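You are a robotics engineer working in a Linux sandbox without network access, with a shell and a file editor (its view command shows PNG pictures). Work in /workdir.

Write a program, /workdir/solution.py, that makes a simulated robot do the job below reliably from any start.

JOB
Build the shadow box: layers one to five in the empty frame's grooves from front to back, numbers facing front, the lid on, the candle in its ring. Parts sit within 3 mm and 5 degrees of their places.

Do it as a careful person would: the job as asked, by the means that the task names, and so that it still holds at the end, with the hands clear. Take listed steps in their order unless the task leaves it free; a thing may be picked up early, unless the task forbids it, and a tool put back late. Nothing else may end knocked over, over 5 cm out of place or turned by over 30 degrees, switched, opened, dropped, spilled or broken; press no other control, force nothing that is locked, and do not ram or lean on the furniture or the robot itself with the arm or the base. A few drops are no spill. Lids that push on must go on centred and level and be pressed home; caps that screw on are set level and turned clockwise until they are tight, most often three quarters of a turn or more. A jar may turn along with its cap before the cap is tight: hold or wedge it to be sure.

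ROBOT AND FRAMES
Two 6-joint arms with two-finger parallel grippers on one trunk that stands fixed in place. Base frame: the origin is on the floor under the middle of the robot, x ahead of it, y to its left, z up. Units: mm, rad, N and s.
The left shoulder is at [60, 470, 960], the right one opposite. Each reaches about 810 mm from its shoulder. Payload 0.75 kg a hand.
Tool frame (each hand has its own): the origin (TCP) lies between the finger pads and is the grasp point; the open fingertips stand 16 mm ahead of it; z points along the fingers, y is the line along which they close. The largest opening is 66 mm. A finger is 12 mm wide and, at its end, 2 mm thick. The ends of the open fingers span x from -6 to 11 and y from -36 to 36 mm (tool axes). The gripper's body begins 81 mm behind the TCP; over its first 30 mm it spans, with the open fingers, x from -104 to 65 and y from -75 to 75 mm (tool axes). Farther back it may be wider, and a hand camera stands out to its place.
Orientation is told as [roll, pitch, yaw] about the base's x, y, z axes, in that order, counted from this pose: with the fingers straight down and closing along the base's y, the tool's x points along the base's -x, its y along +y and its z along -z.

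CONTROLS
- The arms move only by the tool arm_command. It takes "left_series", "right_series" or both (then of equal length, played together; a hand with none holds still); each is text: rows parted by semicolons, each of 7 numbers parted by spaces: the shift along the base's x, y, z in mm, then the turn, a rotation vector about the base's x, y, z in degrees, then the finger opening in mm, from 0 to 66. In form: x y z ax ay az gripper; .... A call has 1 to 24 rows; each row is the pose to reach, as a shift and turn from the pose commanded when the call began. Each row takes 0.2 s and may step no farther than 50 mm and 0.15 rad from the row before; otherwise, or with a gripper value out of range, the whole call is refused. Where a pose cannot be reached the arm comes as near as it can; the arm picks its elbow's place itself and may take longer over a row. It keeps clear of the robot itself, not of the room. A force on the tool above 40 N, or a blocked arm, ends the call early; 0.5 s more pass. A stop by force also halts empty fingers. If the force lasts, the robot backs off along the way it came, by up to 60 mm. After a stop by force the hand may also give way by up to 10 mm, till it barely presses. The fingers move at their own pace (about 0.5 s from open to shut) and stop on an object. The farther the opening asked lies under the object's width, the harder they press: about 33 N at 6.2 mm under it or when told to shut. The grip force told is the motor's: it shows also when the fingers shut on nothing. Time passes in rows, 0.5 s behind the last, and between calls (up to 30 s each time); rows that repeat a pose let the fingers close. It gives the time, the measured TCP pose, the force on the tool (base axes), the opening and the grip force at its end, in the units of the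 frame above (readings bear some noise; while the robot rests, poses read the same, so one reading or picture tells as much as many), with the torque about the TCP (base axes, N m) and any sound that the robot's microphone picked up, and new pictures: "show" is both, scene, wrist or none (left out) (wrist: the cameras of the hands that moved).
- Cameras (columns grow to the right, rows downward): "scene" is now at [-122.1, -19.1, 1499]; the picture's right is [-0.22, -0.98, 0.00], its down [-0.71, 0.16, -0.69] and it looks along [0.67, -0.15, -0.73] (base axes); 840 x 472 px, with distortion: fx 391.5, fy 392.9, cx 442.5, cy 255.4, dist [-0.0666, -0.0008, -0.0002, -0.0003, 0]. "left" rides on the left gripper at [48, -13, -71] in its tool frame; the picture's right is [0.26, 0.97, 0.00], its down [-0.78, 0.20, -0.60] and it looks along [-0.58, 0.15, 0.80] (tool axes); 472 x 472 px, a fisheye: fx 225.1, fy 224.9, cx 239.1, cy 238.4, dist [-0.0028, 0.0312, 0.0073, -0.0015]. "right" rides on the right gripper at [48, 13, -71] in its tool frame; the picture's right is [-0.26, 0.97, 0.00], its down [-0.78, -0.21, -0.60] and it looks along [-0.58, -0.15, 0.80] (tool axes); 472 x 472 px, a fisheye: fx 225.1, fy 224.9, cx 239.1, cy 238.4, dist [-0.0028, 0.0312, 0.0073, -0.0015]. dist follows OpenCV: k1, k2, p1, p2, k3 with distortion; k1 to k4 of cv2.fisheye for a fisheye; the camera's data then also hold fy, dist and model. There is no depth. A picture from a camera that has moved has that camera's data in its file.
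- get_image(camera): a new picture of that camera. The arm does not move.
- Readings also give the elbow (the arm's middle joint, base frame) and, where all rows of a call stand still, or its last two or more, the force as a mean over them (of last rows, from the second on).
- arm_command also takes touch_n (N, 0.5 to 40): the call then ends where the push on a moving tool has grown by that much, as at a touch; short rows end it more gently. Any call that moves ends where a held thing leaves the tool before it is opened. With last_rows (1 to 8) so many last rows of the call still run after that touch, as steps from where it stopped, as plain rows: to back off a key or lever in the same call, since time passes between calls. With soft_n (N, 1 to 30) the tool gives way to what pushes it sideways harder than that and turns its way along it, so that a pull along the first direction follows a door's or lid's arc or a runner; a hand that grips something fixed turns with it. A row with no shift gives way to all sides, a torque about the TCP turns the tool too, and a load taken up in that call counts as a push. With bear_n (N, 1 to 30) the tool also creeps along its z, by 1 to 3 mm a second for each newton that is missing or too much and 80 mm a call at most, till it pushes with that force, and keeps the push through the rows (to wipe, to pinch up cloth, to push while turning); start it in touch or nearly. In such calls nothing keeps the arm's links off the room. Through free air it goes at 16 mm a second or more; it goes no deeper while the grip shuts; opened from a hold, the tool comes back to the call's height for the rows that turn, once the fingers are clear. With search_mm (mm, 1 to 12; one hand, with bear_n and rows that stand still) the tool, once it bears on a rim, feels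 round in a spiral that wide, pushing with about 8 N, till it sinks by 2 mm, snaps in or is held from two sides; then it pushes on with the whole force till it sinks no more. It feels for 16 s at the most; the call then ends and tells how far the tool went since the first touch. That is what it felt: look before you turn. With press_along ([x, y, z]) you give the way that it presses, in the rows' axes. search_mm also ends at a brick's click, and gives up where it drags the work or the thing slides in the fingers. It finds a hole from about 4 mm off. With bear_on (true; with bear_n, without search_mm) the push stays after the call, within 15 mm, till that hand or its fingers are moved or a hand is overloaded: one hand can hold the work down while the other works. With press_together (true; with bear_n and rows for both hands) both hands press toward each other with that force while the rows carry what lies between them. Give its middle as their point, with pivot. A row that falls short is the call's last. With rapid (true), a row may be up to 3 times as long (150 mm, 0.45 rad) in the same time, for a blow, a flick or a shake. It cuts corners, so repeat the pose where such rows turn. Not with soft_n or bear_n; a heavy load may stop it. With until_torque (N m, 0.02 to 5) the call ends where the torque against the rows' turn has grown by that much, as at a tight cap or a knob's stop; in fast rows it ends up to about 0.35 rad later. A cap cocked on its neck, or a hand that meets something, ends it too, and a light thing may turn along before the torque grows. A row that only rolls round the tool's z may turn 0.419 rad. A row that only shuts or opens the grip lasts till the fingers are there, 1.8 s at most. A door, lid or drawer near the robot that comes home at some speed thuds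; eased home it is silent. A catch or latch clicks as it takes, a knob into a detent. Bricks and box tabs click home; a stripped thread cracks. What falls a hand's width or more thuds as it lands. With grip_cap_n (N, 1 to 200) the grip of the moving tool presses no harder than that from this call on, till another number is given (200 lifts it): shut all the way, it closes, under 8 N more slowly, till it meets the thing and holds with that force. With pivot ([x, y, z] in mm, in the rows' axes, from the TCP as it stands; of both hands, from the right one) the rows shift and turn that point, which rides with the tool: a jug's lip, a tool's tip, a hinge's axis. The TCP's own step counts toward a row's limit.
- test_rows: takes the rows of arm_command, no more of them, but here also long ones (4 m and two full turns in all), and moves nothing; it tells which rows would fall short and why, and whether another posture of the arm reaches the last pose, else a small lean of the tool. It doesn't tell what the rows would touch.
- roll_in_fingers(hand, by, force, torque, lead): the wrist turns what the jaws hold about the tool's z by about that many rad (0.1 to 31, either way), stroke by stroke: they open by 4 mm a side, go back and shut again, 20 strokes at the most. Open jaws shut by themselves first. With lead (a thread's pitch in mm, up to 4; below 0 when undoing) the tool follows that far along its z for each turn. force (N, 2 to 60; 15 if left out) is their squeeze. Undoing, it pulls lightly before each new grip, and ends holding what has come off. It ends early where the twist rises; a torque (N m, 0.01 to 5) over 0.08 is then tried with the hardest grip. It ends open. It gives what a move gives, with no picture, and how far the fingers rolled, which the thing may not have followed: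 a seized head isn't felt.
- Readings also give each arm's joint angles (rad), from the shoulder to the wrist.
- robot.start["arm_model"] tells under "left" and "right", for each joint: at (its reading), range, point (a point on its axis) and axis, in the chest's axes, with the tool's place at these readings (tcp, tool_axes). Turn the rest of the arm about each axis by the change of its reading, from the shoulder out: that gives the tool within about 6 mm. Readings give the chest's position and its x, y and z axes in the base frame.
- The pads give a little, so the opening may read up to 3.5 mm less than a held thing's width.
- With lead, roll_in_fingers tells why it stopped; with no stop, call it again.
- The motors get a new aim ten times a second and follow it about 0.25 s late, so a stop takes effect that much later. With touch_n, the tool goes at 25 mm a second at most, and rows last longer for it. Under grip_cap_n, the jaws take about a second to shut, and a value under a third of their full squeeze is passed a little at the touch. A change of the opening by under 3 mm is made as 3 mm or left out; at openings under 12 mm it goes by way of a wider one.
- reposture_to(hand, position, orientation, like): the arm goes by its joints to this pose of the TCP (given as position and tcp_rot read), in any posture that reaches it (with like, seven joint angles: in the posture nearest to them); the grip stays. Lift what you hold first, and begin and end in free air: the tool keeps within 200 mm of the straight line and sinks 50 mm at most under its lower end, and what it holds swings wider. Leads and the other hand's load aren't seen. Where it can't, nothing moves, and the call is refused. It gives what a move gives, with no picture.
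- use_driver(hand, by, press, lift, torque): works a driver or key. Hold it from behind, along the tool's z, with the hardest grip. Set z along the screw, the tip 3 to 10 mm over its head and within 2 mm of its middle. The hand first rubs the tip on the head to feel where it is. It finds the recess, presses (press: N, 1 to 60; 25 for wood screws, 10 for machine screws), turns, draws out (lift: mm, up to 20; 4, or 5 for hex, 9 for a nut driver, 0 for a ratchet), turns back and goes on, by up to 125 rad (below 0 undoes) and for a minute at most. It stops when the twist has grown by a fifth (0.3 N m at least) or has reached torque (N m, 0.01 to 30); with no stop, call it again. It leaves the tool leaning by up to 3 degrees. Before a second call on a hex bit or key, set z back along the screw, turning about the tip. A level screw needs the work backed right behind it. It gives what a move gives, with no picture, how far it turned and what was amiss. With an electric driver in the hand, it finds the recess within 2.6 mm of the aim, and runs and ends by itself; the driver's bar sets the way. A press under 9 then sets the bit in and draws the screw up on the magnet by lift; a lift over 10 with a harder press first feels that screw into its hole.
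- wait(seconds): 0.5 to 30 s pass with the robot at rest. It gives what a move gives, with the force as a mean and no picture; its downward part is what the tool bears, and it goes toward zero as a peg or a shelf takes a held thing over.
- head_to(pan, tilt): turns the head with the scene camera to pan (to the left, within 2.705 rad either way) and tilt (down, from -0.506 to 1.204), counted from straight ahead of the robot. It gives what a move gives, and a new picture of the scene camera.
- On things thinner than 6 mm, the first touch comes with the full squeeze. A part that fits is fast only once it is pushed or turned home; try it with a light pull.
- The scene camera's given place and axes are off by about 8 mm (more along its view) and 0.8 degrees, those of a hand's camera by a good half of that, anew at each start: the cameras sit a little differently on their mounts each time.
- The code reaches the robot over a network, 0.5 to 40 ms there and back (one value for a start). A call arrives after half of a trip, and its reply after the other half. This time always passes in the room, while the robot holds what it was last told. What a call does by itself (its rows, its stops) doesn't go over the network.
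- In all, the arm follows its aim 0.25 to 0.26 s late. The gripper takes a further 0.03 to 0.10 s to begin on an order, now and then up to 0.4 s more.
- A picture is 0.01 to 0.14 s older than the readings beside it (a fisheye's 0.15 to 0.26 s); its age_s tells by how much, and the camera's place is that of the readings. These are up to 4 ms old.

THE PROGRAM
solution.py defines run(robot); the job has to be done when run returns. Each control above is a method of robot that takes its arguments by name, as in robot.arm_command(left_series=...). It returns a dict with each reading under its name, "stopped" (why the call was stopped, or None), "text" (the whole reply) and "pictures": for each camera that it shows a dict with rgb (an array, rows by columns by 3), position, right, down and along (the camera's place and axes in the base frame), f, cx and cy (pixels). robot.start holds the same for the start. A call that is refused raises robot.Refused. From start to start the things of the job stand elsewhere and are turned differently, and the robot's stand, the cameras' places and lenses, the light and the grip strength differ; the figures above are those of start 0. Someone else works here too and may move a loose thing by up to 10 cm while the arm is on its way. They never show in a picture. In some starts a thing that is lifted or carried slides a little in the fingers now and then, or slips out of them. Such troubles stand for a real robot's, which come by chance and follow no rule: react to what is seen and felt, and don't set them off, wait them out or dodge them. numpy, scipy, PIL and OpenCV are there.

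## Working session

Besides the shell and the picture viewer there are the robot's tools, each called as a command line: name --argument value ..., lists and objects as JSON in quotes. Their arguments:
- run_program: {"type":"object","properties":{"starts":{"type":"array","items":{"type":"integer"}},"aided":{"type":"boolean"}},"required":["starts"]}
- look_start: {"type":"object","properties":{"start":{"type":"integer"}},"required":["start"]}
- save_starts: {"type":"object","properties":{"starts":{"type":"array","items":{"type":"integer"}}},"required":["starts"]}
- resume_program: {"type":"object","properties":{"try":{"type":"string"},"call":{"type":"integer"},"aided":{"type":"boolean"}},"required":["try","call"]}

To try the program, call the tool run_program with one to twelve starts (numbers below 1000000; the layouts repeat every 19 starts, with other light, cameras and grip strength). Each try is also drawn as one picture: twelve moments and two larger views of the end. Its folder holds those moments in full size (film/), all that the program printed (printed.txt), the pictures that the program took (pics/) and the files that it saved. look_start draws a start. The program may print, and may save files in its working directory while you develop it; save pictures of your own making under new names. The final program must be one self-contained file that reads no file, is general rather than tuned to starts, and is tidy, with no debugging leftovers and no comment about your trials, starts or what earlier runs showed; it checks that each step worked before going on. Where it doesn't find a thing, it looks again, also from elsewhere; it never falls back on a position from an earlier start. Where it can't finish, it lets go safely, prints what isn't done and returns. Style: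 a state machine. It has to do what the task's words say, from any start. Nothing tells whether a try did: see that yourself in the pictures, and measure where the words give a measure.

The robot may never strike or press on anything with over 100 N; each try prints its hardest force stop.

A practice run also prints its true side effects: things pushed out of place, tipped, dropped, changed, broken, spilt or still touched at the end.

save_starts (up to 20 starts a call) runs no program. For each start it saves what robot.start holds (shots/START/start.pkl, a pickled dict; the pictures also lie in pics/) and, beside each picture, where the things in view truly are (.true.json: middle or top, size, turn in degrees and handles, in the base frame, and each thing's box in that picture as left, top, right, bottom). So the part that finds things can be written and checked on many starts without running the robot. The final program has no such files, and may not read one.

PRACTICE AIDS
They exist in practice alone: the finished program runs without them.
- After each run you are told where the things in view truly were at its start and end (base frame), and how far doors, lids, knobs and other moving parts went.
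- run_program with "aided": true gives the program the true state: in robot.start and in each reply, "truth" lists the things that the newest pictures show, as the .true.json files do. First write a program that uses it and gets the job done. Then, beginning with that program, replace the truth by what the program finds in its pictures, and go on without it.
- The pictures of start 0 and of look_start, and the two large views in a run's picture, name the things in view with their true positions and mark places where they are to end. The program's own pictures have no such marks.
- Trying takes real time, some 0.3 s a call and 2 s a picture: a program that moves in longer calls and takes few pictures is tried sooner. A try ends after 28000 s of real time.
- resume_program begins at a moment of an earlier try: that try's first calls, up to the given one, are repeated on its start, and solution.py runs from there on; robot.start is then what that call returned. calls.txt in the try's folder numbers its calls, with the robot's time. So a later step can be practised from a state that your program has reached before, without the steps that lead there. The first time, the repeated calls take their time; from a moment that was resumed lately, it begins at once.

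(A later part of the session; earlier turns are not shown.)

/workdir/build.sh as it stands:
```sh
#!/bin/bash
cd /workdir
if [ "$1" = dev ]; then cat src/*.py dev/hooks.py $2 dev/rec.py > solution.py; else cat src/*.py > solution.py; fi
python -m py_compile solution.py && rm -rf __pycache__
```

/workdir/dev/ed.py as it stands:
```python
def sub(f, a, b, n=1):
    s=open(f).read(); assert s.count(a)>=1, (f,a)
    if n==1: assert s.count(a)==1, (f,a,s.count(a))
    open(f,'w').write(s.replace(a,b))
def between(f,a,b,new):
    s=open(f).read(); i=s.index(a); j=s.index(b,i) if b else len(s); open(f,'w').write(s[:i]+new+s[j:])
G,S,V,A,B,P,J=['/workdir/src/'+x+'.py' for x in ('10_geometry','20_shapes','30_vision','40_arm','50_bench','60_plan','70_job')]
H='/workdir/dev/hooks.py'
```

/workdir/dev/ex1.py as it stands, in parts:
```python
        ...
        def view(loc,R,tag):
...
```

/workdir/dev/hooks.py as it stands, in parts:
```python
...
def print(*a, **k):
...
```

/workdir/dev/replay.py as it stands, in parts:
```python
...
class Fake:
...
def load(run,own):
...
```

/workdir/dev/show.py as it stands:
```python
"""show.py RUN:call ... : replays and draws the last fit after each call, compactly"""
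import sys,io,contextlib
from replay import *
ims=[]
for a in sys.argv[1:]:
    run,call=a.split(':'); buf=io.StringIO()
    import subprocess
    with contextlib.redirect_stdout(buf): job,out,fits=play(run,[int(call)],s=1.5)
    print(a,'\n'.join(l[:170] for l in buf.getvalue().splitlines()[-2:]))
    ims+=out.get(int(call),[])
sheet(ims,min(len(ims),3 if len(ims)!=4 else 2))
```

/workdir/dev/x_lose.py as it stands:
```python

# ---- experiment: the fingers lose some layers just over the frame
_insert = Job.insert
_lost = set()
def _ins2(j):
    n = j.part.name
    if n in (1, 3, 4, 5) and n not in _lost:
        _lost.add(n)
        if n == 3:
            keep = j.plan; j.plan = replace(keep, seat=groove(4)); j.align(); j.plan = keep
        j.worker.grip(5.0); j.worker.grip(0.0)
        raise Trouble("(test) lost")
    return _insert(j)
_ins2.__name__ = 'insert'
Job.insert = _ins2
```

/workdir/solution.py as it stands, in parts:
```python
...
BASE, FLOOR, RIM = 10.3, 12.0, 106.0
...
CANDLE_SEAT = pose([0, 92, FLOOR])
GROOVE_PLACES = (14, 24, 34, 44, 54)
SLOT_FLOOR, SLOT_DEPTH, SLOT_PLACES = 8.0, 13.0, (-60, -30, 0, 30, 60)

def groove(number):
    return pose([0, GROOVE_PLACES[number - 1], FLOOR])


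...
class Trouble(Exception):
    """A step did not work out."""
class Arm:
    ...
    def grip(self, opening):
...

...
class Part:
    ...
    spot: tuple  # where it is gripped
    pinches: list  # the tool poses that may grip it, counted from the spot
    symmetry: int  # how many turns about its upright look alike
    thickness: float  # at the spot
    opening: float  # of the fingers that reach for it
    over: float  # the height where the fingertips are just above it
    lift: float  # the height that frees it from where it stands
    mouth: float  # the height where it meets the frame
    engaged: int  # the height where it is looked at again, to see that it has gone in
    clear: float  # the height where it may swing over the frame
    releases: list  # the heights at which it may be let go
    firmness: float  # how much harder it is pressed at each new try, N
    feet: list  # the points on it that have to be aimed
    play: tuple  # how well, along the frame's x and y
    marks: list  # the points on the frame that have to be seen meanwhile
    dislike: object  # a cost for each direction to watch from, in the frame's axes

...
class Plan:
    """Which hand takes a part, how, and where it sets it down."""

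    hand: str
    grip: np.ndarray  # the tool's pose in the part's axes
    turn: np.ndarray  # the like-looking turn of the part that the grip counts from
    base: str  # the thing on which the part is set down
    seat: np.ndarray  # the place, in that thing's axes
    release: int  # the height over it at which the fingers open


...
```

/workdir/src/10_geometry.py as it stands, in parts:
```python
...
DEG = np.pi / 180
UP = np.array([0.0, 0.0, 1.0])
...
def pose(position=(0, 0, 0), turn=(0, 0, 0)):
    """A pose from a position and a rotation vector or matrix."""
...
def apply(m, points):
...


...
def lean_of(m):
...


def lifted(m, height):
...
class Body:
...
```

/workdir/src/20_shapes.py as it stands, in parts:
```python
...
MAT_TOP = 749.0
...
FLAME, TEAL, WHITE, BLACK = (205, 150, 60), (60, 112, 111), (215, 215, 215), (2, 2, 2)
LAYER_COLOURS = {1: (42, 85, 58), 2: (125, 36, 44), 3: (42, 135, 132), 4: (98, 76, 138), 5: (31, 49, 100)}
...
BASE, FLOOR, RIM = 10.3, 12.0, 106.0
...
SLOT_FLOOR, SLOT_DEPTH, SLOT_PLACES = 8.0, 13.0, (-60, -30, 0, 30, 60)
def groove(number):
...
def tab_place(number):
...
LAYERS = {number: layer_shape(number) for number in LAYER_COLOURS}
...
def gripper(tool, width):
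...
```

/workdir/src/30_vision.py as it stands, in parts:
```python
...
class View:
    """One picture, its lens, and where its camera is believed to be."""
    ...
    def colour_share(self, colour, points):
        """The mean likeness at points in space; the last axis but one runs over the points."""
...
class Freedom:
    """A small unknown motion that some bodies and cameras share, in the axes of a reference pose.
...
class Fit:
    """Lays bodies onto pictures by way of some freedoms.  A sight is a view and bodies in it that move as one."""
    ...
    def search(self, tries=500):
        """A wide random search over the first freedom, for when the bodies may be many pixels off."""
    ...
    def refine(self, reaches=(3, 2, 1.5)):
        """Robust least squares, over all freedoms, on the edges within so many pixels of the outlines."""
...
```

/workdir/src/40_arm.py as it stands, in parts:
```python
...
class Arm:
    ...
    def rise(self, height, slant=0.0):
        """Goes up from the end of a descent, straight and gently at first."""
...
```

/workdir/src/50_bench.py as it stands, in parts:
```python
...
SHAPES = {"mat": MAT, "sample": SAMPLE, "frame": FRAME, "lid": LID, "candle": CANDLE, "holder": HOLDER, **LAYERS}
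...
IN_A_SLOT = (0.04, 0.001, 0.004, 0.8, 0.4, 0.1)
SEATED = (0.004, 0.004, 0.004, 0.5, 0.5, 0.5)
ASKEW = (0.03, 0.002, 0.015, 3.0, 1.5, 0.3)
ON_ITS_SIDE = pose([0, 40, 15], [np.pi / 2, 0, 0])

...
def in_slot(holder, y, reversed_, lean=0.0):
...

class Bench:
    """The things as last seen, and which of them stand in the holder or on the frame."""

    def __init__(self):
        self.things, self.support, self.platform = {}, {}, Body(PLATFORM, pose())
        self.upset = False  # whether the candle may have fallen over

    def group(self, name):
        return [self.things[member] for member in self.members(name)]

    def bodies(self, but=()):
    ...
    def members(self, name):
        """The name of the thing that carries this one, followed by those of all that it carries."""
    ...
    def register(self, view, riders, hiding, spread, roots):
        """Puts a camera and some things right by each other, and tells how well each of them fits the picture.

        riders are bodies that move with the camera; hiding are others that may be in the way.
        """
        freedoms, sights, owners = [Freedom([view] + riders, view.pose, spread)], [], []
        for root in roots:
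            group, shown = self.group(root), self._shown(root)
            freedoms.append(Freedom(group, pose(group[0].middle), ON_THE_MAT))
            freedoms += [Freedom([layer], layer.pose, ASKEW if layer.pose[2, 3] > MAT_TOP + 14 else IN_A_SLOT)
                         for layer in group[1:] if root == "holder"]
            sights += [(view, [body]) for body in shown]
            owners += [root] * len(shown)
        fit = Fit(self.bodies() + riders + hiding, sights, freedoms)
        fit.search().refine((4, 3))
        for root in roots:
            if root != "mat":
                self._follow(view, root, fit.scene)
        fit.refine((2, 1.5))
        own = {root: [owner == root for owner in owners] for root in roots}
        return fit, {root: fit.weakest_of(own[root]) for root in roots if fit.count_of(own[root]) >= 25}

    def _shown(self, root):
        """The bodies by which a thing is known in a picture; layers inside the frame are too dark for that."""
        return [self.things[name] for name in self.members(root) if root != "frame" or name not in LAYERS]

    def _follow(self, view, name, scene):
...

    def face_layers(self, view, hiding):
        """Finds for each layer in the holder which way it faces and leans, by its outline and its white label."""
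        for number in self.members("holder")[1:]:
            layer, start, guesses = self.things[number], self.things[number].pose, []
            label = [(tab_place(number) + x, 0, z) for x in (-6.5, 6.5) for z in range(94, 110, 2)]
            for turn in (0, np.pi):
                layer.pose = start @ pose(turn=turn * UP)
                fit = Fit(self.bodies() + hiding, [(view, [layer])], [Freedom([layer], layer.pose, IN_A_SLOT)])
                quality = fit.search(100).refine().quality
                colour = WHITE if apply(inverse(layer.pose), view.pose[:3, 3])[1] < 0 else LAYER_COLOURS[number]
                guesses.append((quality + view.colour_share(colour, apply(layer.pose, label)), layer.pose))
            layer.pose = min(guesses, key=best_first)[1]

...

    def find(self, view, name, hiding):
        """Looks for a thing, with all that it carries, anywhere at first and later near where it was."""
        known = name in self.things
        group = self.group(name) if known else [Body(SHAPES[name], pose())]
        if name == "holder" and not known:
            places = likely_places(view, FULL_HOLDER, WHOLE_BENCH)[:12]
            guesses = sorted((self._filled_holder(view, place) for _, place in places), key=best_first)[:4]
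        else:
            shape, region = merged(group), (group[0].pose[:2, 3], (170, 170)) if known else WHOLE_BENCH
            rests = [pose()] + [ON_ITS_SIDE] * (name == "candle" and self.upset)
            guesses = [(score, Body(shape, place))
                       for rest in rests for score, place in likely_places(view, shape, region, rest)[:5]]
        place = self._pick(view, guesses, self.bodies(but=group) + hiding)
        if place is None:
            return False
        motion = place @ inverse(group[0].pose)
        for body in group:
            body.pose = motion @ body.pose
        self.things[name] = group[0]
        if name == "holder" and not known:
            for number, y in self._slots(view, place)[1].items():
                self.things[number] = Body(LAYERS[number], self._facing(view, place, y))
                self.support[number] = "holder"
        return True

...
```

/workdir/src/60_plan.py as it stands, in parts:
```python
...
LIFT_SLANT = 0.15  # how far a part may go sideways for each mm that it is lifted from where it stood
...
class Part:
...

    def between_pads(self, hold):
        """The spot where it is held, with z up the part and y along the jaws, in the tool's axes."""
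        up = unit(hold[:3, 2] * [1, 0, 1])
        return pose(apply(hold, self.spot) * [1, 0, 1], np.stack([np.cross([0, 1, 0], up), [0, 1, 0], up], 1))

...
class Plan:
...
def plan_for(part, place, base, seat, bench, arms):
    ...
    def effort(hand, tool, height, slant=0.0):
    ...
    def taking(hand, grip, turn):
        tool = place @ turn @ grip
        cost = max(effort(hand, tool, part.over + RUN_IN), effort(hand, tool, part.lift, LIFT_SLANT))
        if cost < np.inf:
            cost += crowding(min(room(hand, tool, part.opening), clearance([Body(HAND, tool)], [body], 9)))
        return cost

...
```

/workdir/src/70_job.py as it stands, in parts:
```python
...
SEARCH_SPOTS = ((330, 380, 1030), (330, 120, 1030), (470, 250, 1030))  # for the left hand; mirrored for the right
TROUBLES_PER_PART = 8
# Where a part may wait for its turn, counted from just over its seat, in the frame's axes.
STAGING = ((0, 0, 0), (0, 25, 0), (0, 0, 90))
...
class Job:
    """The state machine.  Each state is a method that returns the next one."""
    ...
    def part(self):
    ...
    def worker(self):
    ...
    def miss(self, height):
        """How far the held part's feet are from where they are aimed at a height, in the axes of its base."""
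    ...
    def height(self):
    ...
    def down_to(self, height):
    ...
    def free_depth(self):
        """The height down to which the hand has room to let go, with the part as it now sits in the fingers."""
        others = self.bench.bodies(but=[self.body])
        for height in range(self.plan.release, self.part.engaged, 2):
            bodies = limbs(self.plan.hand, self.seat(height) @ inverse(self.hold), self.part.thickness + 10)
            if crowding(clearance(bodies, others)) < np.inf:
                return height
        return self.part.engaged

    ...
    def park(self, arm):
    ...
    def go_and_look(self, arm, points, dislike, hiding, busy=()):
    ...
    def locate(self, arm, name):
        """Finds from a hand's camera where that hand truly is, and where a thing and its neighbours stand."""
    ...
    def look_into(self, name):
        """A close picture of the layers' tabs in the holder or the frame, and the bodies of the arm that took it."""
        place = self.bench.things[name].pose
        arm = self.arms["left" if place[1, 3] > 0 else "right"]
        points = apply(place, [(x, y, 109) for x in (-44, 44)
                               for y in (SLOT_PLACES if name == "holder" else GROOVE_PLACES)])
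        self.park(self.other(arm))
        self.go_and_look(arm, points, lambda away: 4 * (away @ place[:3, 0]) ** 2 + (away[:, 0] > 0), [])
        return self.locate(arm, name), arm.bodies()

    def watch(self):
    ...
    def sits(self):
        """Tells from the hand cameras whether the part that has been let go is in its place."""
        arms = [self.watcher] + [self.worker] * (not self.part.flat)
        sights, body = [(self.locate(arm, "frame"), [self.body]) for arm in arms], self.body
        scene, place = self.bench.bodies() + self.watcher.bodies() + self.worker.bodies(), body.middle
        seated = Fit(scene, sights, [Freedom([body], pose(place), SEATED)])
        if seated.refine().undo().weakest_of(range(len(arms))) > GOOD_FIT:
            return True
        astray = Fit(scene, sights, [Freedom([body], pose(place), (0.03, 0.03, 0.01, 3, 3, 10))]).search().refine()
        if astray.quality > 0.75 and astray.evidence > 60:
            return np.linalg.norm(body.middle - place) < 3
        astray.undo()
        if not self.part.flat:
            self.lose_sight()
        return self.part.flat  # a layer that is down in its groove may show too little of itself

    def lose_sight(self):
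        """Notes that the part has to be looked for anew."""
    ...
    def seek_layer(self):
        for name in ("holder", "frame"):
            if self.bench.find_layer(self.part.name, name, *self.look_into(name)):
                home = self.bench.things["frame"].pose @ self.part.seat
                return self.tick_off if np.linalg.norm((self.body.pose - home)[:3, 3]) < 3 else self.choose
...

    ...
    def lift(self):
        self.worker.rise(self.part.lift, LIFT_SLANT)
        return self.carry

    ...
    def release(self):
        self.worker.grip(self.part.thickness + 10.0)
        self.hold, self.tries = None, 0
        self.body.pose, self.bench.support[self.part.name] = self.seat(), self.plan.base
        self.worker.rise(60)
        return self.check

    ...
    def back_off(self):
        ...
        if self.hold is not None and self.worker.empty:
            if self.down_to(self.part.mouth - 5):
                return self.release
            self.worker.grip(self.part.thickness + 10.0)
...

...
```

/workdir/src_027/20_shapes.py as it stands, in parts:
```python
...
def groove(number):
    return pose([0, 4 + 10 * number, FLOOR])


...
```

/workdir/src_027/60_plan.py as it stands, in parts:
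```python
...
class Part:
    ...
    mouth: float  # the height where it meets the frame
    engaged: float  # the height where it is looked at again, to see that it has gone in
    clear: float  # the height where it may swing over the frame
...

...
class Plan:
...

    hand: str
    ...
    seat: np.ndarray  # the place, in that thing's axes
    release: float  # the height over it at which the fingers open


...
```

```bash
cd /workdir && sed -n 53,75p runs/031_start102/log.txt | cut -c1-150; cd dev && OMP_NUM_THREADS=1 python show.py 031_start102:57 031_start102:67 031_start22:58 031_start104:275 031_start403:296 031_start403:314 | cut -c1-150
```

```text
[46 43s] seek_layer 1
   reg mat 1.00 frame 0.79 holder 0.85 cam [ 0.2  0.  -0.2  0.6  0.9 -1.1]
   find_layer 1 holder False [408.7  68.4 813.6] lean 3 0.27
   reg mat 0.82 frame 0.82 candle 0.91 holder 0.71 cam [0.5 0.  0.1 0.9 0.  1.3]
   find_layer 1 frame False [408.7  68.4 813.6] lean 3 0.68
Trouble with layer 1: it stands neither in the holder nor in the frame
[57 50s] back_off 1
[60 50s] begin 1
[60 50s] survey 1
   reg mat 0.98 sample 0.93 frame 0.75 lid 0.98 holder 0.80 cam [-0.1 -0.2  0.1  3.2 -1.7 -0.7]
   find candle False False False
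   reg mat 0.97 sample 0.94 frame 0.76 lid 0.97 holder 0.69 cam [-0.1 -0.   0.1  1.4  0.5 -2.3]
   find candle False False False
   reg mat 0.98 sample 0.94 frame 0.77 lid 0.98 candle 0.70 holder 0.69 cam [-0.1 -0.1  0.1 -1.5 -3.2  1.5]
[63 60s] seek_layer 1
   reg mat 0.99 frame 0.78 holder 0.88 cam [ 0.   0.   0.1 -0.   0.2  0.1]
   find_layer 1 holder True [369.9  75.9 814.1] lean 40 0.70
[67 64s] choose 1
Trouble with layer 1: no grip reaches both places
[67 64s] back_off 1
[70 64s] begin 1
[70 64s] survey 1
   reg mat 0.98 sample 0.93 frame 0.69 lid 0.97 holder 0.81 cam [-0.  -0.1  0.1  0.4 -1.1  1. ]
031_start102:57 Trouble with layer 1: it stands neither in the holder nor in the frame
[57 9s] back_off 1
031_start102:67 Trouble with layer 1: no grip reaches both places
[67 14s] back_off 1
031_start22:58 Trouble with layer 1: it stands neither in the holder nor in the frame
[58 24s] back_off 1
031_start104:275 Trouble with layer 5: it stands neither in the holder nor in the frame
[275 32s] back_off 5
031_start403:296 Trouble with layer 5: it stands neither in the holder nor in the frame
[296 38s] back_off 5
031_start403:314 Trouble with layer 5: it stands neither in the holder nor in the frame
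[314 44s] back_off 5
```

View /workdir/v/a.png

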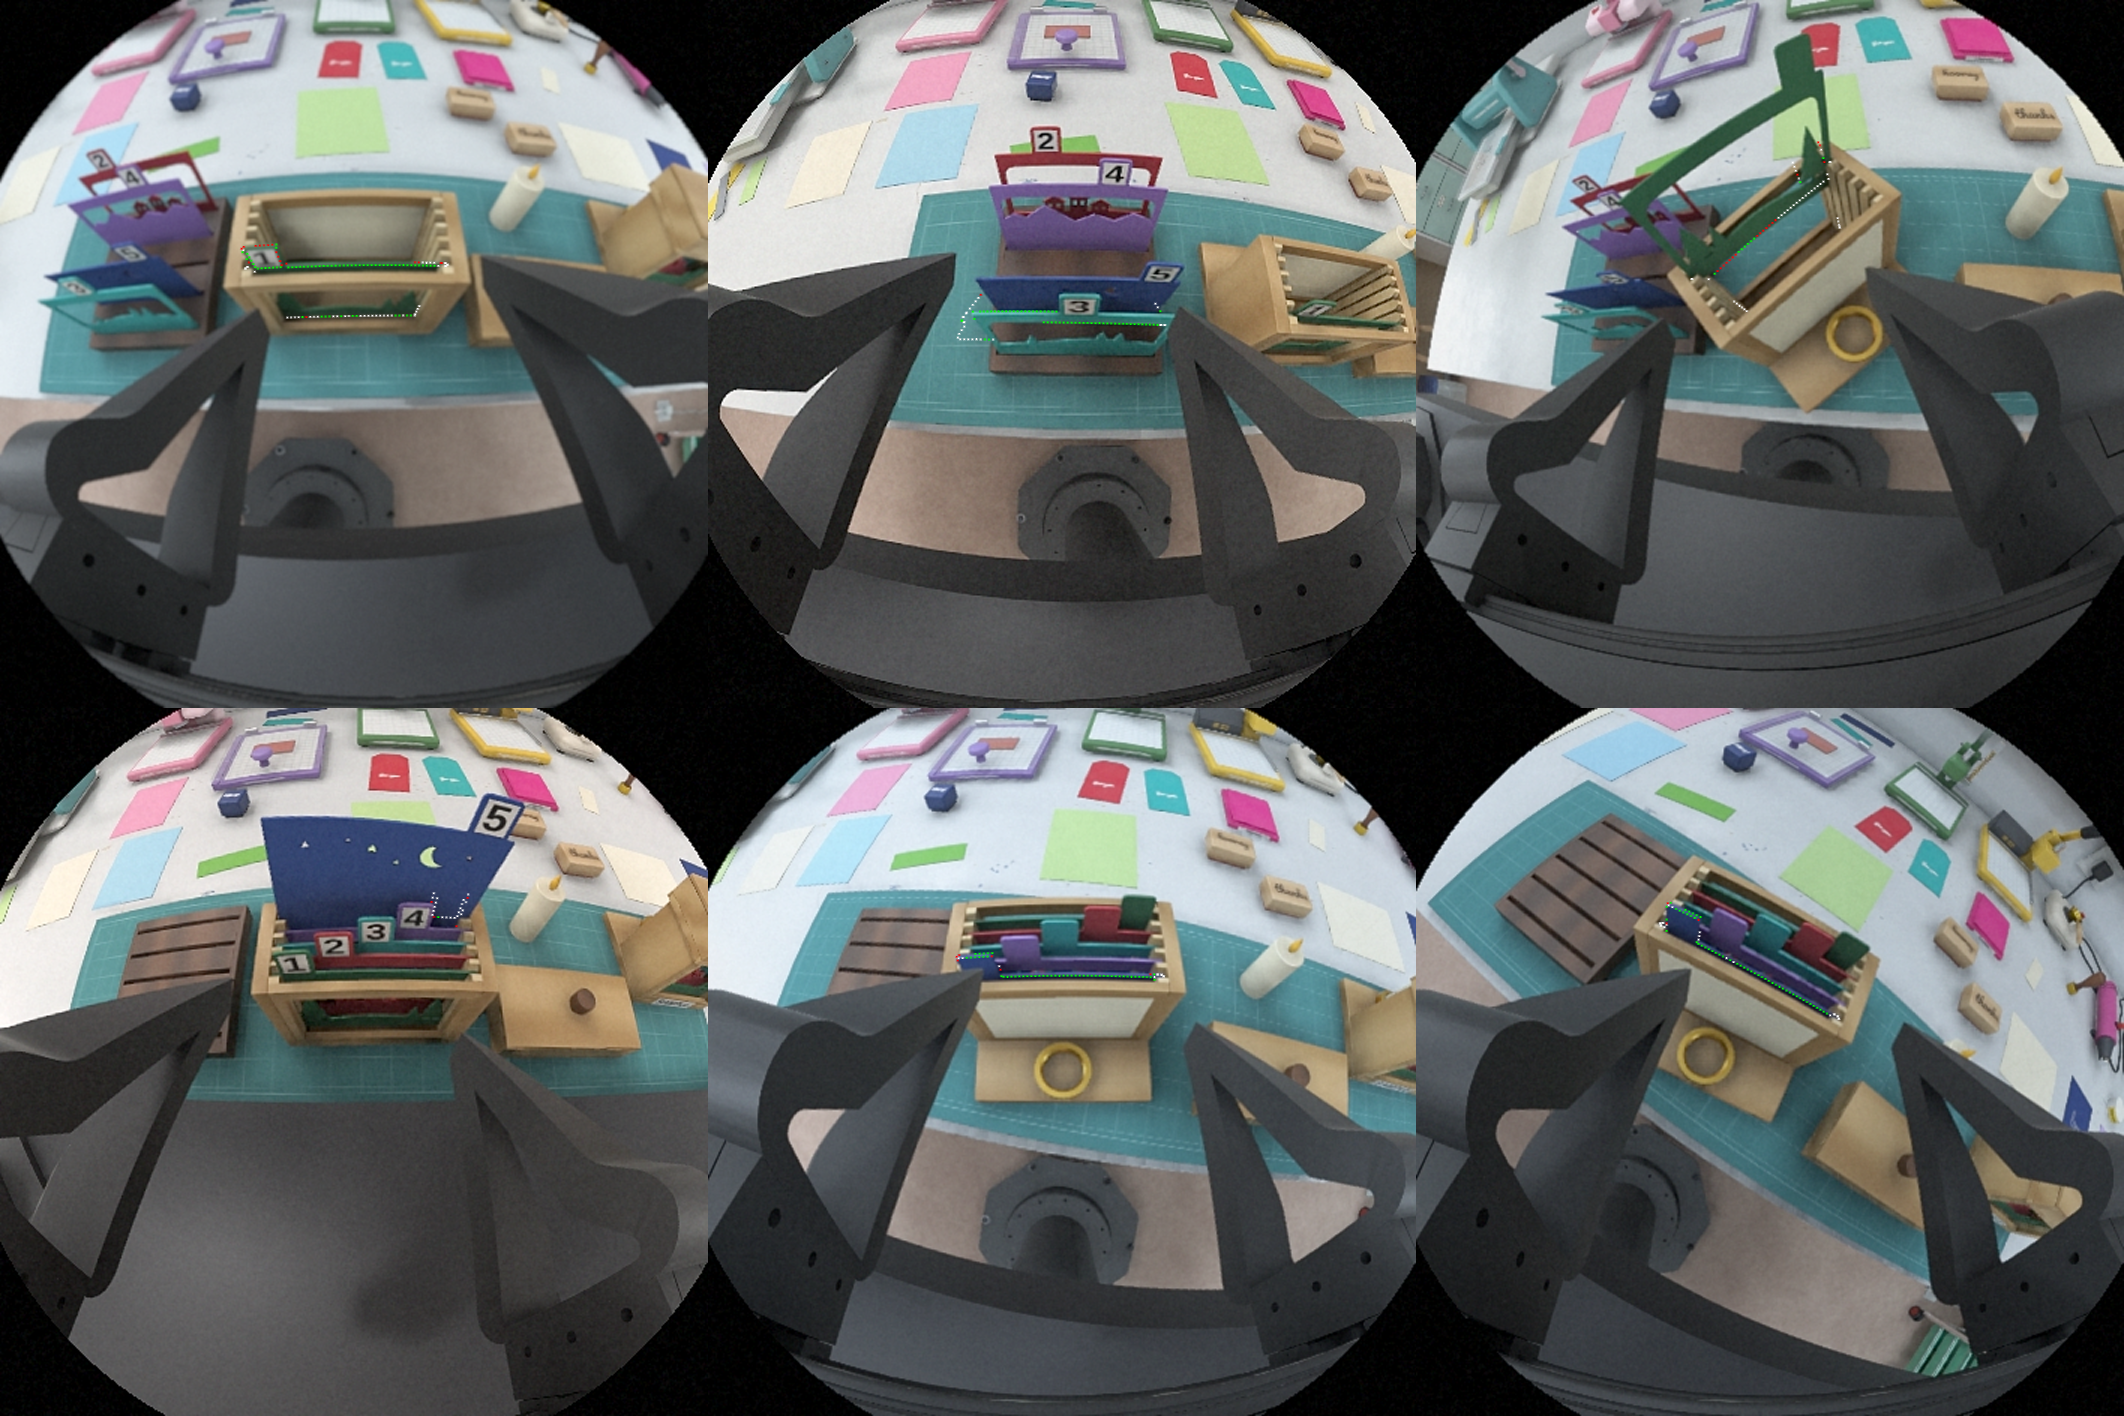

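```bash
cd /workdir/dev && cat > t54.py <<'EOF'
"""collects the inputs of every find_layer of some runs"""
import sys,io,contextlib,copy
from replay import *
import lib
data=[]
for run in sys.argv[1:]:
    g=load(run,True); R=Fake(run)
    sn=pickle.load(open(f'/workdir/runs/{run}/snaps.pkl','rb'))
    def fl(b,n,root,view,hiding):
        data.append(dict(run=run,call=R.k,n=n,root=root,pic=next(iter(R._all[R.k][2]['pictures'].values())),pose=view.pose.copy(),tint=view.tint,things={k:v.pose.copy() for k,v in b.things.items()},support=dict(b.support),tool=hiding[0].pose.copy()))
        return False
    g['Bench'].find_layer=fl
    for s in sn:
        if s['state']!='seek_layer': continue
        job=g['Job'](R); R.k=s['call']; R._log=R._all[:R.k+1]
        with contextlib.redirect_stdout(io.StringIO()):
            try: g['_restore'](job,s)()
            except (End,g['Trouble']): pass
    print(run,len(data),flush=True)
pickle.dump(data,open('/workdir/dev/seek_%s.pkl'%sys.argv[1],'wb'))
EOF
(OMP_NUM_THREADS=1 python t54.py 031_start102 031_start104 & OMP_NUM_THREADS=1 python t54.py 031_start22 031_start403; wait)
```

```text
031_start102 3
031_start22 16
031_start104 25
031_start403 34
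```

```bash
cd /workdir/dev && python - <<'EOF'
from ed import *
sub(B,"ON_ITS_SIDE = ","STUCK = (0.04, 0.04, 0.004, 1.0, 1.0, 10.0)\nON_ITS_SIDE = ")
sub(B,'''class Bench:
''','''def is_aloft(layer):
    """Whether a layer stands higher than it does in a slot or a groove."""
    return layer.pose[2, 3] > MAT_TOP + FLOOR + 3


class Bench:
''')
sub(B,'''            freedoms += [Freedom([layer], layer.pose, ASKEW if layer.pose[2, 3] > MAT_TOP + 14 else IN_A_SLOT)
                         for layer in group[1:] if root == "holder"]
''','''            freedoms += [Freedom([layer], layer.pose, ASKEW if is_aloft(layer) else IN_A_SLOT)
                         for layer in shown if layer.shape in LAYERS.values()]
''')
sub(B,'''layers inside the frame are too dark for that."""
        return [self.things[name] for name in self.members(root) if root != "frame" or name not in LAYERS]
''','''layers down in the frame are too dark for that."""
        return [self.things[name] for name in self.members(root)
                if root != "frame" or name not in LAYERS or is_aloft(self.things[name])]
''')
between(B,"    def face_layers(","    def find(self",'''    def _try_layer(self, number, start, spread, view, hiding):
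        """Fits a layer from a first guess; gives a score (0 to 2) for its outline and its tab's colour, and its pose."""
        layer, last = self.things[number], self.things[number].pose
        layer.pose = start
        fit = Fit(self.bodies() + hiding, [(view, [layer])], [Freedom([layer], start, spread)]).search(150).refine()
        found, layer.pose = layer.pose, last
        label = [(tab_place(number) + x, 0, z) for x in (-6.5, 6.5) for z in range(94, 110, 2)]
        colour = WHITE if apply(inverse(found), view.pose[:3, 3])[1] < 0 else LAYER_COLOURS[number]
        return fit.quality + view.colour_share(colour, apply(found, label)), found

    def face_layers(self, view, hiding):
        """Finds for each layer in the holder which way it faces and leans."""
        for number in self.members("holder")[1:]:
            layer = self.things[number]
            layer.pose = min((self._try_layer(number, layer.pose @ pose(turn=turn * UP), IN_A_SLOT, view, hiding)
                              for turn in (0, np.pi)), key=best_first)[1]

    def find_layer(self, number, root, view, hiding):
        """Looks for a lost layer in the frame's free grooves, or in its slot and leaning on top of the holder."""
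        layer, place = self.things[number], self.things[root].pose
        if root == "frame":
            ways = [(lifted(groove(other), height), STUCK if height else SEATED)
                    for other in LAYERS if other >= number for height in (0, 35, 60, 80)]
        else:
            last = inverse(place) @ layer.pose
            y, reversed_ = min(SLOT_PLACES, key=lambda slot: abs(slot - last[1, 3])), last[0, 0] < 0
            ways = [(in_slot(pose(), y, reversed_), IN_A_SLOT)]
            ways += [(in_slot(pose([x, 0, SLOT_DEPTH]), y, reversed_, lean * DEG), 3 * np.array(ASKEW))
                     for x in (-25, 0, 25) for lean in (-23, -11, 11, 23)]
        scores, poses = zip(*(self._try_layer(number, place @ start, spread, view, hiding) for start, spread in ways))
        best = 0 if scores[0] > max(scores) - 0.2 else np.argmax(scores)
        if scores[best] < 1.1:
            return False
        layer.pose, self.support[number] = poses[best], root
        return True

''')
EOF
cat > t55.py <<'EOF'
"""scores of find_layer's candidates on collected pictures"""
import sys
from lib import *
got=[]; cs=[]
t=Bench._try_layer; c=View.colour_share
def cc(*a): r=c(*a); cs.append(r); return r
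def tt(*a): r=t(*a); got.append((r[0],cs[-1],r[1])); return r
Bench._try_layer=tt; View.colour_share=cc
for f in sys.argv[1:]:
  for d in pickle.load(open(f,'rb')):
    b=Bench(); b.things={k:Body(SHAPES[k],p) for k,p in d['things'].items()}; b.support=dict(d['support'])
    v=View(d['pic']); v.pose,v.tint=d['pose'],d['tint']; got.clear()
    r=b.find_layer(d['n'],d['root'],v,gripper(d['tool'],66)); I=inverse(d['things'][d['root']])
    fmt=lambda g:'%.2f(c%.2f y%.0f z%.0f l%.0f)'%(g[0],g[1],*(I@g[2])[1:3,3],lean_of(g[2])/DEG)
    print(d['run'][9:],d['call'],d['n'],d['root'][0],'FT'[r],fmt(got[0]),'|',' '.join(fmt(g) for g in sorted(got[1:],key=best_first)[:2]),flush=True)
EOF
(OMP_NUM_THREADS=1 python t55.py seek_031_start102.pkl > /tmp/a.txt & OMP_NUM_THREADS=1 python t55.py seek_031_start22.pkl > /tmp/b.txt; wait); cat /tmp/a.txt /tmp/b.txt | sort -k4,4 -s
```

```text
102 57 1 f T 1.49(c0.81 y14 z12 l0) | 1.48(c0.81 y13 z14 l1) 1.43(c0.99 y53 z50 l3)
104 47 1 f T 1.55(c0.74 y14 z12 l0) | 1.66(c1.00 y42 z40 l11) 1.58(c0.79 y14 z14 l1)
104 143 3 f T 0.34(c0.25 y35 z13 l0) | 1.72(c0.95 y44 z12 l0) 1.12(c0.69 y54 z46 l2)
104 231 4 f T 1.70(c0.86 y44 z12 l0) | 1.75(c0.94 y53 z8 l3) 1.10(c0.91 y55 z119 l2)
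104 275 5 f T 0.04(c0.00 y54 z12 l0) | 1.92(c0.95 y54 z85 l6) 1.91(c0.96 y54 z85 l6)
104 284 5 f T 0.08(c0.00 y54 z12 l0) | 1.92(c0.95 y54 z85 l6) 1.91(c0.95 y54 z85 l6)
104 293 5 f T 0.04(c0.00 y54 z12 l0) | 1.92(c0.96 y54 z85 l6) 1.92(c0.96 y54 z85 l6)
104 302 5 f T 0.12(c0.00 y54 z12 l0) | 1.89(c0.96 y54 z85 l6) 1.88(c0.93 y54 z85 l6)
104 311 5 f T 0.02(c0.00 y54 z12 l0) | 1.95(c0.99 y54 z85 l6) 1.95(c0.99 y54 z85 l6)
104 320 5 f T 0.05(c0.00 y54 z12 l0) | 1.38(c0.41 y54 z84 l6) 1.38(c0.40 y54 z85 l6)
104 328 5 f T 0.22(c0.00 y54 z12 l0) | 1.76(c0.85 y54 z86 l6) 1.74(c0.84 y54 z86 l6)
104 336 5 f T 0.12(c0.08 y54 z12 l0) | 1.73(c0.82 y54 z85 l6) 1.73(c0.82 y54 z85 l6)
22 58 1 f T 0.89(c0.60 y14 z12 l0) | 1.88(c0.96 y14 z88 l7) 1.88(c0.96 y14 z88 l7)
22 73 1 f T 0.94(c0.62 y14 z12 l0) | 1.90(c0.96 y14 z88 l7) 1.90(c0.96 y14 z88 l7)
22 88 1 f T 0.83(c0.63 y14 z12 l0) | 1.90(c0.97 y14 z88 l7) 1.90(c0.96 y14 z88 l7)
22 102 1 f T 0.88(c0.59 y14 z12 l0) | 1.92(c0.97 y14 z88 l7) 1.92(c0.97 y14 z88 l7)
22 114 1 f T 0.94(c0.59 y14 z12 l0) | 1.59(c0.65 y14 z89 l7) 1.59(c0.65 y14 z89 l7)
22 125 1 f T 0.80(c0.62 y14 z12 l0) | 1.43(c0.47 y14 z88 l7) 1.43(c0.47 y14 z88 l7)
22 137 1 f T 0.75(c0.59 y14 z12 l0) | 1.91(c0.96 y14 z88 l7) 1.90(c0.96 y14 z88 l7)
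22 150 1 f T 0.70(c0.53 y14 z12 l0) | 1.91(c0.96 y14 z88 l7) 1.91(c0.97 y14 z88 l7)
403 70 1 f T 1.81(c0.94 y14 z12 l0) | 1.86(c0.94 y13 z15 l2) 1.47(c0.79 y24 z25 l0)
403 168 3 f T 0.70(c0.30 y34 z12 l0) | 1.72(c0.91 y45 z16 l1) 1.69(c0.91 y44 z12 l0)
403 253 4 f T 1.72(c0.88 y44 z12 l0) | 1.71(c0.89 y44 z16 l1) 1.26(c0.77 y54 z37 l3)
403 296 5 f T 1.23(c0.58 y54 z12 l0) | 0.18(c0.09 y54 z34 l2) 0.01(c0.00 y53 z82 l2)
403 305 5 f T 1.33(c0.77 y54 z12 l0) | 0.23(c0.02 y54 z31 l3) 0.01(c0.00 y54 z77 l0)
403 314 5 f T 1.38(c0.84 y54 z12 l0) | 0.23(c0.02 y54 z31 l3) 0.02(c0.00 y54 z67 l1)
403 323 5 f T 1.38(c0.86 y54 z12 l0) | 0.50(c0.18 y54 z23 l2) 0.15(c0.00 y53 z72 l2)
403 332 5 f T 1.34(c0.75 y54 z12 l0) | 0.21(c0.06 y54 z33 l3) 0.04(c0.00 y54 z57 l3)
403 340 5 f T 1.46(c0.75 y54 z12 l0) | 0.18(c0.02 y54 z36 l3) 0.06(c0.00 y54 z64 l4)
102 50 1 h T 0.09(c0.02 y-0 z8 l1) | 1.20(c1.00 y1 z21 l15) 1.03(c0.79 y4 z21 l17)
102 67 1 h F 0.10(c0.02 y-0 z8 l0) | 1.01(c0.76 y5 z22 l17) 0.99(c0.74 y4 z22 l17)
104 45 1 h F 0.12(c0.06 y-0 z8 l2) | 1.09(c0.82 y-3 z21 l19) 1.06(c0.81 y1 z21 l16)
104 141 3 h F 0.01(c0.00 y-60 z8 l4) | 0.49(c0.39 y-64 z22 l16) 0.46(c0.36 y-59 z21 l12)
104 229 4 h F 1.08(c1.00 y30 z8 l3) | 1.12(c1.00 y33 z22 l5) 1.09(c1.00 y33 z22 l5)
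104 273 5 h F 0.08(c0.00 y-30 z8 l0) | 0.39(c0.31 y-27 z20 l30) 0.16(c0.07 y-31 z21 l9)
104 282 5 h F 0.09(c0.00 y-30 z8 l1) | 0.38(c0.29 y-26 z20 l32) 0.13(c0.06 y-30 z21 l26)
104 290 5 h F 0.08(c0.00 y-30 z8 l0) | 0.39(c0.31 y-27 z20 l30) 0.14(c0.06 y-29 z21 l24)
104 300 5 h F 0.07(c0.00 y-30 z8 l1) | 0.13(c0.03 y-30 z20 l23) 0.12(c0.05 y-29 z21 l25)
104 308 5 h F 0.08(c0.00 y-30 z8 l0) | 0.12(c0.04 y-30 z21 l24) 0.12(c0.07 y-30 z21 l4)
104 318 5 h F 0.09(c0.00 y-30 z8 l1) | 0.17(c0.09 y-30 z21 l25) 0.13(c0.04 y-29 z21 l25)
104 326 5 h F 0.08(c0.00 y-30 z8 l1) | 0.40(c0.34 y-27 z20 l29) 0.15(c0.05 y-30 z21 l23)
104 334 5 h F 0.07(c0.00 y-30 z8 l0) | 0.43(c0.37 y-27 z20 l30) 0.39(c0.31 y-27 z20 l30)
22 51 1 h F 0.06(c0.02 y-0 z8 l1) | 1.00(c0.82 y-2 z20 l13) 0.86(c0.66 y-1 z21 l15)
22 66 1 h F 0.05(c0.02 y0 z8 l0) | 1.04(c0.86 y5 z23 l18) 0.98(c0.79 y-1 z21 l12)
22 81 1 h F 0.03(c0.01 y0 z8 l5) | 1.08(c0.99 y2 z22 l28) 0.99(c0.80 y-1 z21 l13)
22 96 1 h T 0.04(c0.02 y-0 z8 l0) | 1.15(c1.00 y0 z21 l15) 1.03(c0.85 y4 z22 l18)
22 109 1 h F 0.05(c0.02 y0 z8 l0) | 0.96(c0.79 y-1 z20 l13) 0.93(c0.76 y4 z22 l17)
22 120 1 h F 0.09(c0.04 y-0 z8 l3) | 0.93(c0.85 y3 z22 l9) 0.87(c0.66 y0 z21 l15)
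22 131 1 h F 0.06(c0.02 y0 z8 l0) | 1.02(c0.84 y1 z21 l15) 0.99(c0.76 y8 z23 l11)
22 144 1 h F 0.06(c0.02 y-0 z8 l1) | 1.08(c0.96 y3 z22 l18) 0.92(c0.73 y-0 z21 l15)
403 68 1 h F 0.09(c0.03 y0 z8 l1) | 0.99(c0.90 y1 z21 l16) 0.97(c0.69 y-7 z23 l22)
403 166 3 h F 0.05(c0.00 y-60 z8 l1) | 0.48(c0.40 y-64 z22 l15) 0.31(c0.25 y-59 z21 l12)
403 251 4 h F 1.06(c0.99 y30 z8 l2) | 1.09(c0.99 y33 z22 l7) 1.08(c0.99 y33 z22 l7)
403 294 5 h F 0.06(c0.00 y-30 z8 l1) | 0.10(c0.02 y-31 z21 l23) 0.09(c0.02 y-29 z21 l21)
403 303 5 h F 0.04(c0.00 y-30 z8 l2) | 0.41(c0.34 y-28 z20 l28) 0.25(c0.24 y-29 z21 l26)
403 312 5 h F 0.07(c0.00 y-30 z8 l2) | 0.10(c0.03 y-30 z21 l22) 0.09(c0.07 y-30 z22 l24)
403 321 5 h F 0.05(c0.00 y-30 z8 l2) | 0.40(c0.34 y-28 z20 l28) 0.14(c0.11 y-29 z22 l24)
403 330 5 h F 0.05(c0.00 y-30 z8 l2) | 0.10(c0.02 y-29 z21 l21) 0.08(c0.01 y-27 z21 l18)
403 338 5 h F 0.05(c0.00 y-30 z8 l2) | 0.12(c0.10 y-29 z21 l24) 0.10(c0.02 y-29 z21 l21)
```

```bash
cd /workdir/dev && python - <<'EOF'
from ed import *
between(B,"    def _try_layer(","    def find(self",'''    def _try_layer(self, number, start, spread, view, hiding):
        """Fits a layer from a first guess; gives how well its outline and its tab's colour show, and its pose."""
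        layer, last = self.things[number], self.things[number].pose
        layer.pose = start
        fit = Fit(self.bodies() + hiding, [(view, [layer])], [Freedom([layer], start, spread)]).search(200).refine()
        found, layer.pose = layer.pose, last
        label = [(tab_place(number) + x, 0, z) for x in (-6.5, 6.5) for z in range(94, 110, 2)]
        colour = WHITE if apply(inverse(found), view.pose[:3, 3])[1] < 0 else LAYER_COLOURS[number]
        return (fit.quality, view.colour_share(colour, apply(found, label))), found

    def face_layers(self, view, hiding):
        """Finds for each layer in the holder which way it faces and leans."""
        for number in self.members("holder")[1:]:
            layer = self.things[number]
            guesses = [self._try_layer(number, layer.pose @ pose(turn=turn * UP), IN_A_SLOT, view, hiding)
                       for turn in (0, np.pi)]
            layer.pose = max(guesses, key=lambda guess: sum(guess[0]))[1]

    def find_layer(self, number, root, view, hiding):
        """Looks for a lost layer down or stuck in a free groove of the frame, or in or on top of the holder."""
        layer, place = self.things[number], self.things[root].pose
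        if root == "frame":
            down = [(groove(other), SEATED) for other in LAYERS if other >= number]
            aloft = [(lifted(start, height), STUCK) for start, _ in down for height in (35, 60, 80)]
        else:
            last = inverse(place) @ layer.pose
            y, reversed_ = min(SLOT_PLACES, key=lambda slot: abs(slot - last[1, 3])), last[0, 0] < 0
            down = [(in_slot(pose(), y, reversed_), IN_A_SLOT)]
            aloft = [(in_slot(pose([x, 0, SLOT_DEPTH]), y, reversed_, lean * DEG), 3 * np.array(ASKEW))
                     for x in (-25, 0, 25) for lean in (-23, -11, 11, 23)]
        guesses = [self._try_layer(number, place @ start, spread, view, hiding) for start, spread in down + aloft]
        scores = [min(shows) - 0.1 * (index >= len(down)) for index, (shows, _) in enumerate(guesses)]
        if max(scores) > 0.45:
            layer.pose, self.support[number] = guesses[np.argmax(scores)][1], root
        return self.support[number] == root

''')
sub(P,'''    def between_pads(self, hold):
''','''    def lift_from(self, place):
        """How far it has to be lifted from a place, which may be high up already."""
        return self.lift - max(0.0, place[2, 3] - MAT_TOP - SLOT_FLOOR - SLOT_DEPTH)

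    def between_pads(self, hold):
''')
sub(P,"effort(hand, tool, part.lift, LIFT_SLANT)","effort(hand, tool, part.lift_from(place), LIFT_SLANT)")
sub(J,"self.worker.rise(self.part.lift, LIFT_SLANT)","self.worker.rise(self.part.lift_from(self.origin), LIFT_SLANT)")
EOF
cat > t55.py <<'EOF'
"""scores of find_layer's candidates on collected pictures"""
import sys
from lib import *
got=[]
t=Bench._try_layer
def tt(*a): r=t(*a); got.append((min(r[0])-.1*(a[2][2,3]>MAT_TOP+15),r[0],r[1])); return r
Bench._try_layer=tt
for f in sys.argv[1:]:
  for d in pickle.load(open(f,'rb')):
   for n in [d['n']]+[d['n']+1]*(d['root']=='frame' and d['n']<5):
    b=Bench(); b.things={k:Body(SHAPES[k],p) for k,p in d['things'].items()}; b.support=dict(d['support']); b.support[n]='unknown'
    if n>d['n'] and r: b.things[d['n']].pose=keep
    v=View(d['pic']); v.pose,v.tint=d['pose'],d['tint']; got.clear()
    r=b.find_layer(n,d['root'],v,gripper(d['tool'],66)); I=inverse(d['things'][d['root']]); keep=b.things[n].pose
    fmt=lambda g:'%.2f(y%.0f z%.0f)'%(g[0],*(I@g[2])[1:3,3])
    print(d['run'][9:],n,d['root'][0]+'-'*(n>d['n']),'FT'[r],' '.join(fmt(g) for g in sorted(got,key=best_first)[:1+r]),flush=True)
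EOF
(OMP_NUM_THREADS=1 python t55.py seek_031_start102.pkl > /tmp/a.txt & OMP_NUM_THREADS=1 python t55.py seek_031_start22.pkl > /tmp/b.txt; wait); cat /tmp/a.txt /tmp/b.txt | grep " f "; cat /tmp/a.txt /tmp/b.txt | grep -v " f " | sort -k5,5r | head -8
```

```text
102 1 f T 0.68(y14 z12) 0.57(y13 z14)
104 1 f T 0.74(y14 z12) 0.60(y14 z14)
104 3 f T 0.79(y44 z12) 0.33(y34 z30)
104 4 f T 0.84(y44 z12) 0.18(y54 z12)
104 5 f T 0.86(y54 z85) 0.85(y54 z85)
104 5 f T 0.85(y54 z85) 0.85(y54 z85)
104 5 f T 0.86(y54 z85) 0.86(y54 z85)
104 5 f T 0.84(y54 z85) 0.84(y54 z85)
104 5 f T 0.87(y54 z85) 0.86(y54 z85)
104 5 f F 0.31(y54 z84)
104 5 f T 0.75(y54 z86) 0.74(y54 z86)
104 5 f T 0.72(y54 z85) 0.72(y54 z85)
22 1 f T 0.82(y14 z88) 0.81(y14 z88)
22 1 f T 0.84(y14 z88) 0.84(y14 z88)
22 1 f T 0.84(y14 z88) 0.83(y14 z88)
22 1 f T 0.85(y15 z89) 0.85(y14 z88)
22 1 f T 0.55(y24 z16) 0.55(y14 z89)
22 1 f F 0.42(y24 z24)
22 1 f T 0.85(y14 z88) 0.84(y14 z88)
22 1 f T 0.85(y14 z88) 0.85(y14 z88)
403 1 f T 0.90(y14 z12) 0.79(y13 z14)
403 3 f T 0.77(y44 z12) 0.70(y45 z16)
403 4 f T 0.84(y44 z12) 0.70(y44 z16)
403 5 f T 0.58(y54 z12) -0.02(y54 z33)
403 5 f T 0.57(y54 z12) -0.03(y54 z33)
403 5 f T 0.52(y54 z12) -0.00(y54 z34)
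403 5 f T 0.54(y54 z12) 0.12(y54 z26)
403 5 f T 0.59(y54 z12) -0.04(y54 z33)
403 5 f T 0.70(y54 z12) -0.08(y54 z36)
102 1 h F 0.18(y4 z21)
403 1 h F 0.18(y-6 z22)
102 1 h F 0.17(y-1 z20)
104 1 h F 0.14(y-3 z21)
22 1 h F 0.12(y8 z23)
104 4 f- F 0.11(y54 z12)
22 1 h F 0.11(y0 z21)
22 1 h F 0.11(y-0 z21)
```

```bash
cd /workdir && grep -H -B3 "sits.*|" runs/0{19,20,25,26,28}_*/log.txt | grep -E "check|sits" | cut -c6-170 | head -50; cat runs/0{19,20,25,26,28}_*/log.txt | grep -c "sits"
```

```text
019_start25/log.txt-[144 50s] check 3
019_start25/log.txt:   sits True ev 12 q 0.43 n 28 [ 0.1 -0.1  0.3] | ev 2 q 0.06 n 33 [ 0.4 -0.   9.4]
019_start28/log.txt-[240 79s] check 5
019_start28/log.txt:   sits True ev 13 q 0.41 n 31 [ 0.2 -0.2  0.2] | ev 16 q 0.54 n 30 [ 0.9 -0.8 -0.2]
019_start38/log.txt-[149 54s] check 3
019_start38/log.txt:   sits True ev 11 q 0.61 n 17 [0.2 0.  0.2] | ev 9 q 0.12 n 79 [ 1.6  0.2 21.6]
020_start101/log.txt-[146 58s] check 3
020_start101/log.txt:   sits True ev 6 q 0.54 n 10 [0.1 0.  0.1] | ev 6 q 0.49 n 11 [ 0.  -0.   0.4]
020_start101/log.txt-[242 88s] check 5
020_start101/log.txt:   sits True ev 13 q 0.49 n 27 [0.2 0.4 0. ] | ev 7 q 0.14 n 48 [ 0.3 -5.   7. ]
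020_start103/log.txt-[105 45s] check 2
020_start103/log.txt:   sits True ev 23 q 0.49 n 47 [0.2 0.5 0.3] | ev 24 q 0.52 n 47 [0.7 0.8 0.1]
020_start103/log.txt-[252 94s] check 5
020_start103/log.txt:   sits True ev 16 q 0.35 n 46 [ 0.1 -0.5  0.2] | ev 0 q 0.00 n 0 [  4.2   0.2 -29.6]
020_start104/log.txt-[265 94s] check 5
020_start104/log.txt:   sits True ev 13 q 0.32 n 42 [ 0.2 -0.1  0.3] | ev 15 q 0.36 n 40 [ 0.9 -0.6  0.1]
020_start107/log.txt-[52 28s] check 1
020_start107/log.txt:   sits True ev 22 q 0.34 n 64 [0. 0. 0.] | ev 18 q 0.31 n 59 [-0.1  1.3 -4.3]
020_start107/log.txt-[236 88s] check 5
020_start107/log.txt:   sits True ev 6 q 0.48 n 13 [ 0.2 -0.1  0.3] | ev 8 q 0.54 n 15 [-0.1 -0.5  0.6]
020_start111/log.txt-[321 106s] check 5
020_start111/log.txt:   sits True ev 6 q 0.44 n 15 [ 0.1 -0.1  0.2] | ev 10 q 0.68 n 14 [-0.1 -1.   0.8]
025_start201/log.txt-[50 35s] check 1
025_start201/log.txt:   sits True ev 25 q 0.46 n 54 [-0.2 -0.3 -0.1] | ev 26 q 0.49 n 52 [-0.5 -0.7 -4.9]
025_start203/log.txt-[149 74s] check 3
025_start203/log.txt:   sits True ev 17 q 0.45 n 38 [0.1 0.1 0.2] | ev 5 q 0.12 n 43 [-1.6 -6.7 10.4]
025_start206/log.txt-[239 111s] check 5
025_start206/log.txt:   sits True ev 5 q 0.36 n 14 [ 0.1 -0.1  0.1] | ev 9 q 0.65 n 14 [-0.1 -1.2  0.6]
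026_start312/log.txt-[102 46s] check 2
026_start312/log.txt:   sits True ev 12 q 0.47 n 24 [0.  0.1 0. ] | ev 11 q 0.56 n 20 [-0.1  0.   0.3]
026_start312/log.txt-[245 105s] check 5
026_start312/log.txt:   sits True ev 7 q 0.30 n 24 [0.1 0.  0.2] | ev 8 q 0.32 n 24 [ 0.  -0.   0.6]
026_start317/log.txt-[161 67s] check 3
026_start317/log.txt:   sits True ev 12 q 0.47 n 25 [ 0.1 -0.5  0.3] | ev 16 q 0.73 n 22 [ 0.4 -1.4  0.5]
333
```

```bash
cd /workdir/dev && python - <<'EOF'
from ed import *
sub(P,"    engaged: int  #","    engaged: float  #")
sub(P,"    release: int  #","    release: float  #")
sub(J,"in range(self.plan.release, self.part.engaged, 2)","in np.arange(self.plan.release, self.part.engaged, 2)")
sub(S,'GROOVE_PLACES = (14, 24, 34, 44, 54)\n','')
sub(S,"pose([0, GROOVE_PLACES[number - 1], FLOOR])","pose([0, 4 + 10 * number, FLOOR])")
between(J,"        points = apply(place, [(x, y, 109)","        return self.locate(arm, name), arm","""        self.park(self.other(arm))
        self.go_and_look(arm, apply(place, TAB_SPOTS[name]),
                         lambda away: 4 * (away @ place[:3, 0]) ** 2 + (away[:, 0] > 0), [])
""")
sub(J,"TROUBLES_PER_PART = 8\n",'''TAB_SPOTS = {"holder": [(x, y, 109) for x in (-44, 44) for y in SLOT_PLACES],
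             "frame": [(x, 34, z) for x in (-54, 54) for z in (RIM, 205)]}
TROUBLES_PER_PART = 8
''')
sub(J,'''        if not self.part.flat:
            self.lose_sight()
        return self.part.flat  # a layer that is down in its groove may show too little of itself
''','''        if self.part.flat and self.plan.release < 30:
            return True  # a layer let go this deep in its groove cannot wedge, and may show too little of itself
        self.lose_sight()
        return False
''')
sub(J,'''        self.worker.grip(self.part.thickness + 10.0)
        self.hold, self.tries = None, 0
''','''        self.plan.release = self.height()
        self.worker.grip(self.part.thickness + 10.0)
        self.hold, self.tries = None, 0
''')
sub(J,'''            if self.down_to(self.part.mouth - 5):
''','''            if np.abs(self.miss(0)).max() < 70:
''')
sub(J,'''        for name in ("holder", "frame"):
''','''        for name in TAB_SPOTS:
''')
EOF
cd .. && ./build.sh && awk 'length>120' solution.py; diff src_027/70_job.py src/70_job.py | grep -c .; cat > dev/x_lose.py <<'EOF'

# ---- experiment: the fingers lose parts just over the frame, and layer 2 over the holder
_insert, _lift = Job.insert, Job.lift
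_lost = set()
def _drop(j):
    j.worker.grip(j.part.thickness + 4.0)
    if not j.part.flat: j.worker.rise(25)
    j.worker.grip(0.0)
    raise Trouble("(test) lost")
def insert(j):
    n = j.part.name
    if n in (1, 3, 5, 'lid') and n not in _lost:
        _lost.add(n); _drop(j)
    return _insert(j)
def lift(j):
    n = j.part.name
    if n in (2, 4) and n not in _lost:
        _lost.add(n); j.worker.rise(45); _drop(j)
    return _lift(j)
Job.insert, Job.lift = insert, lift
EOF
./build.sh dev dev/x_lose.py
```

```text
114
```

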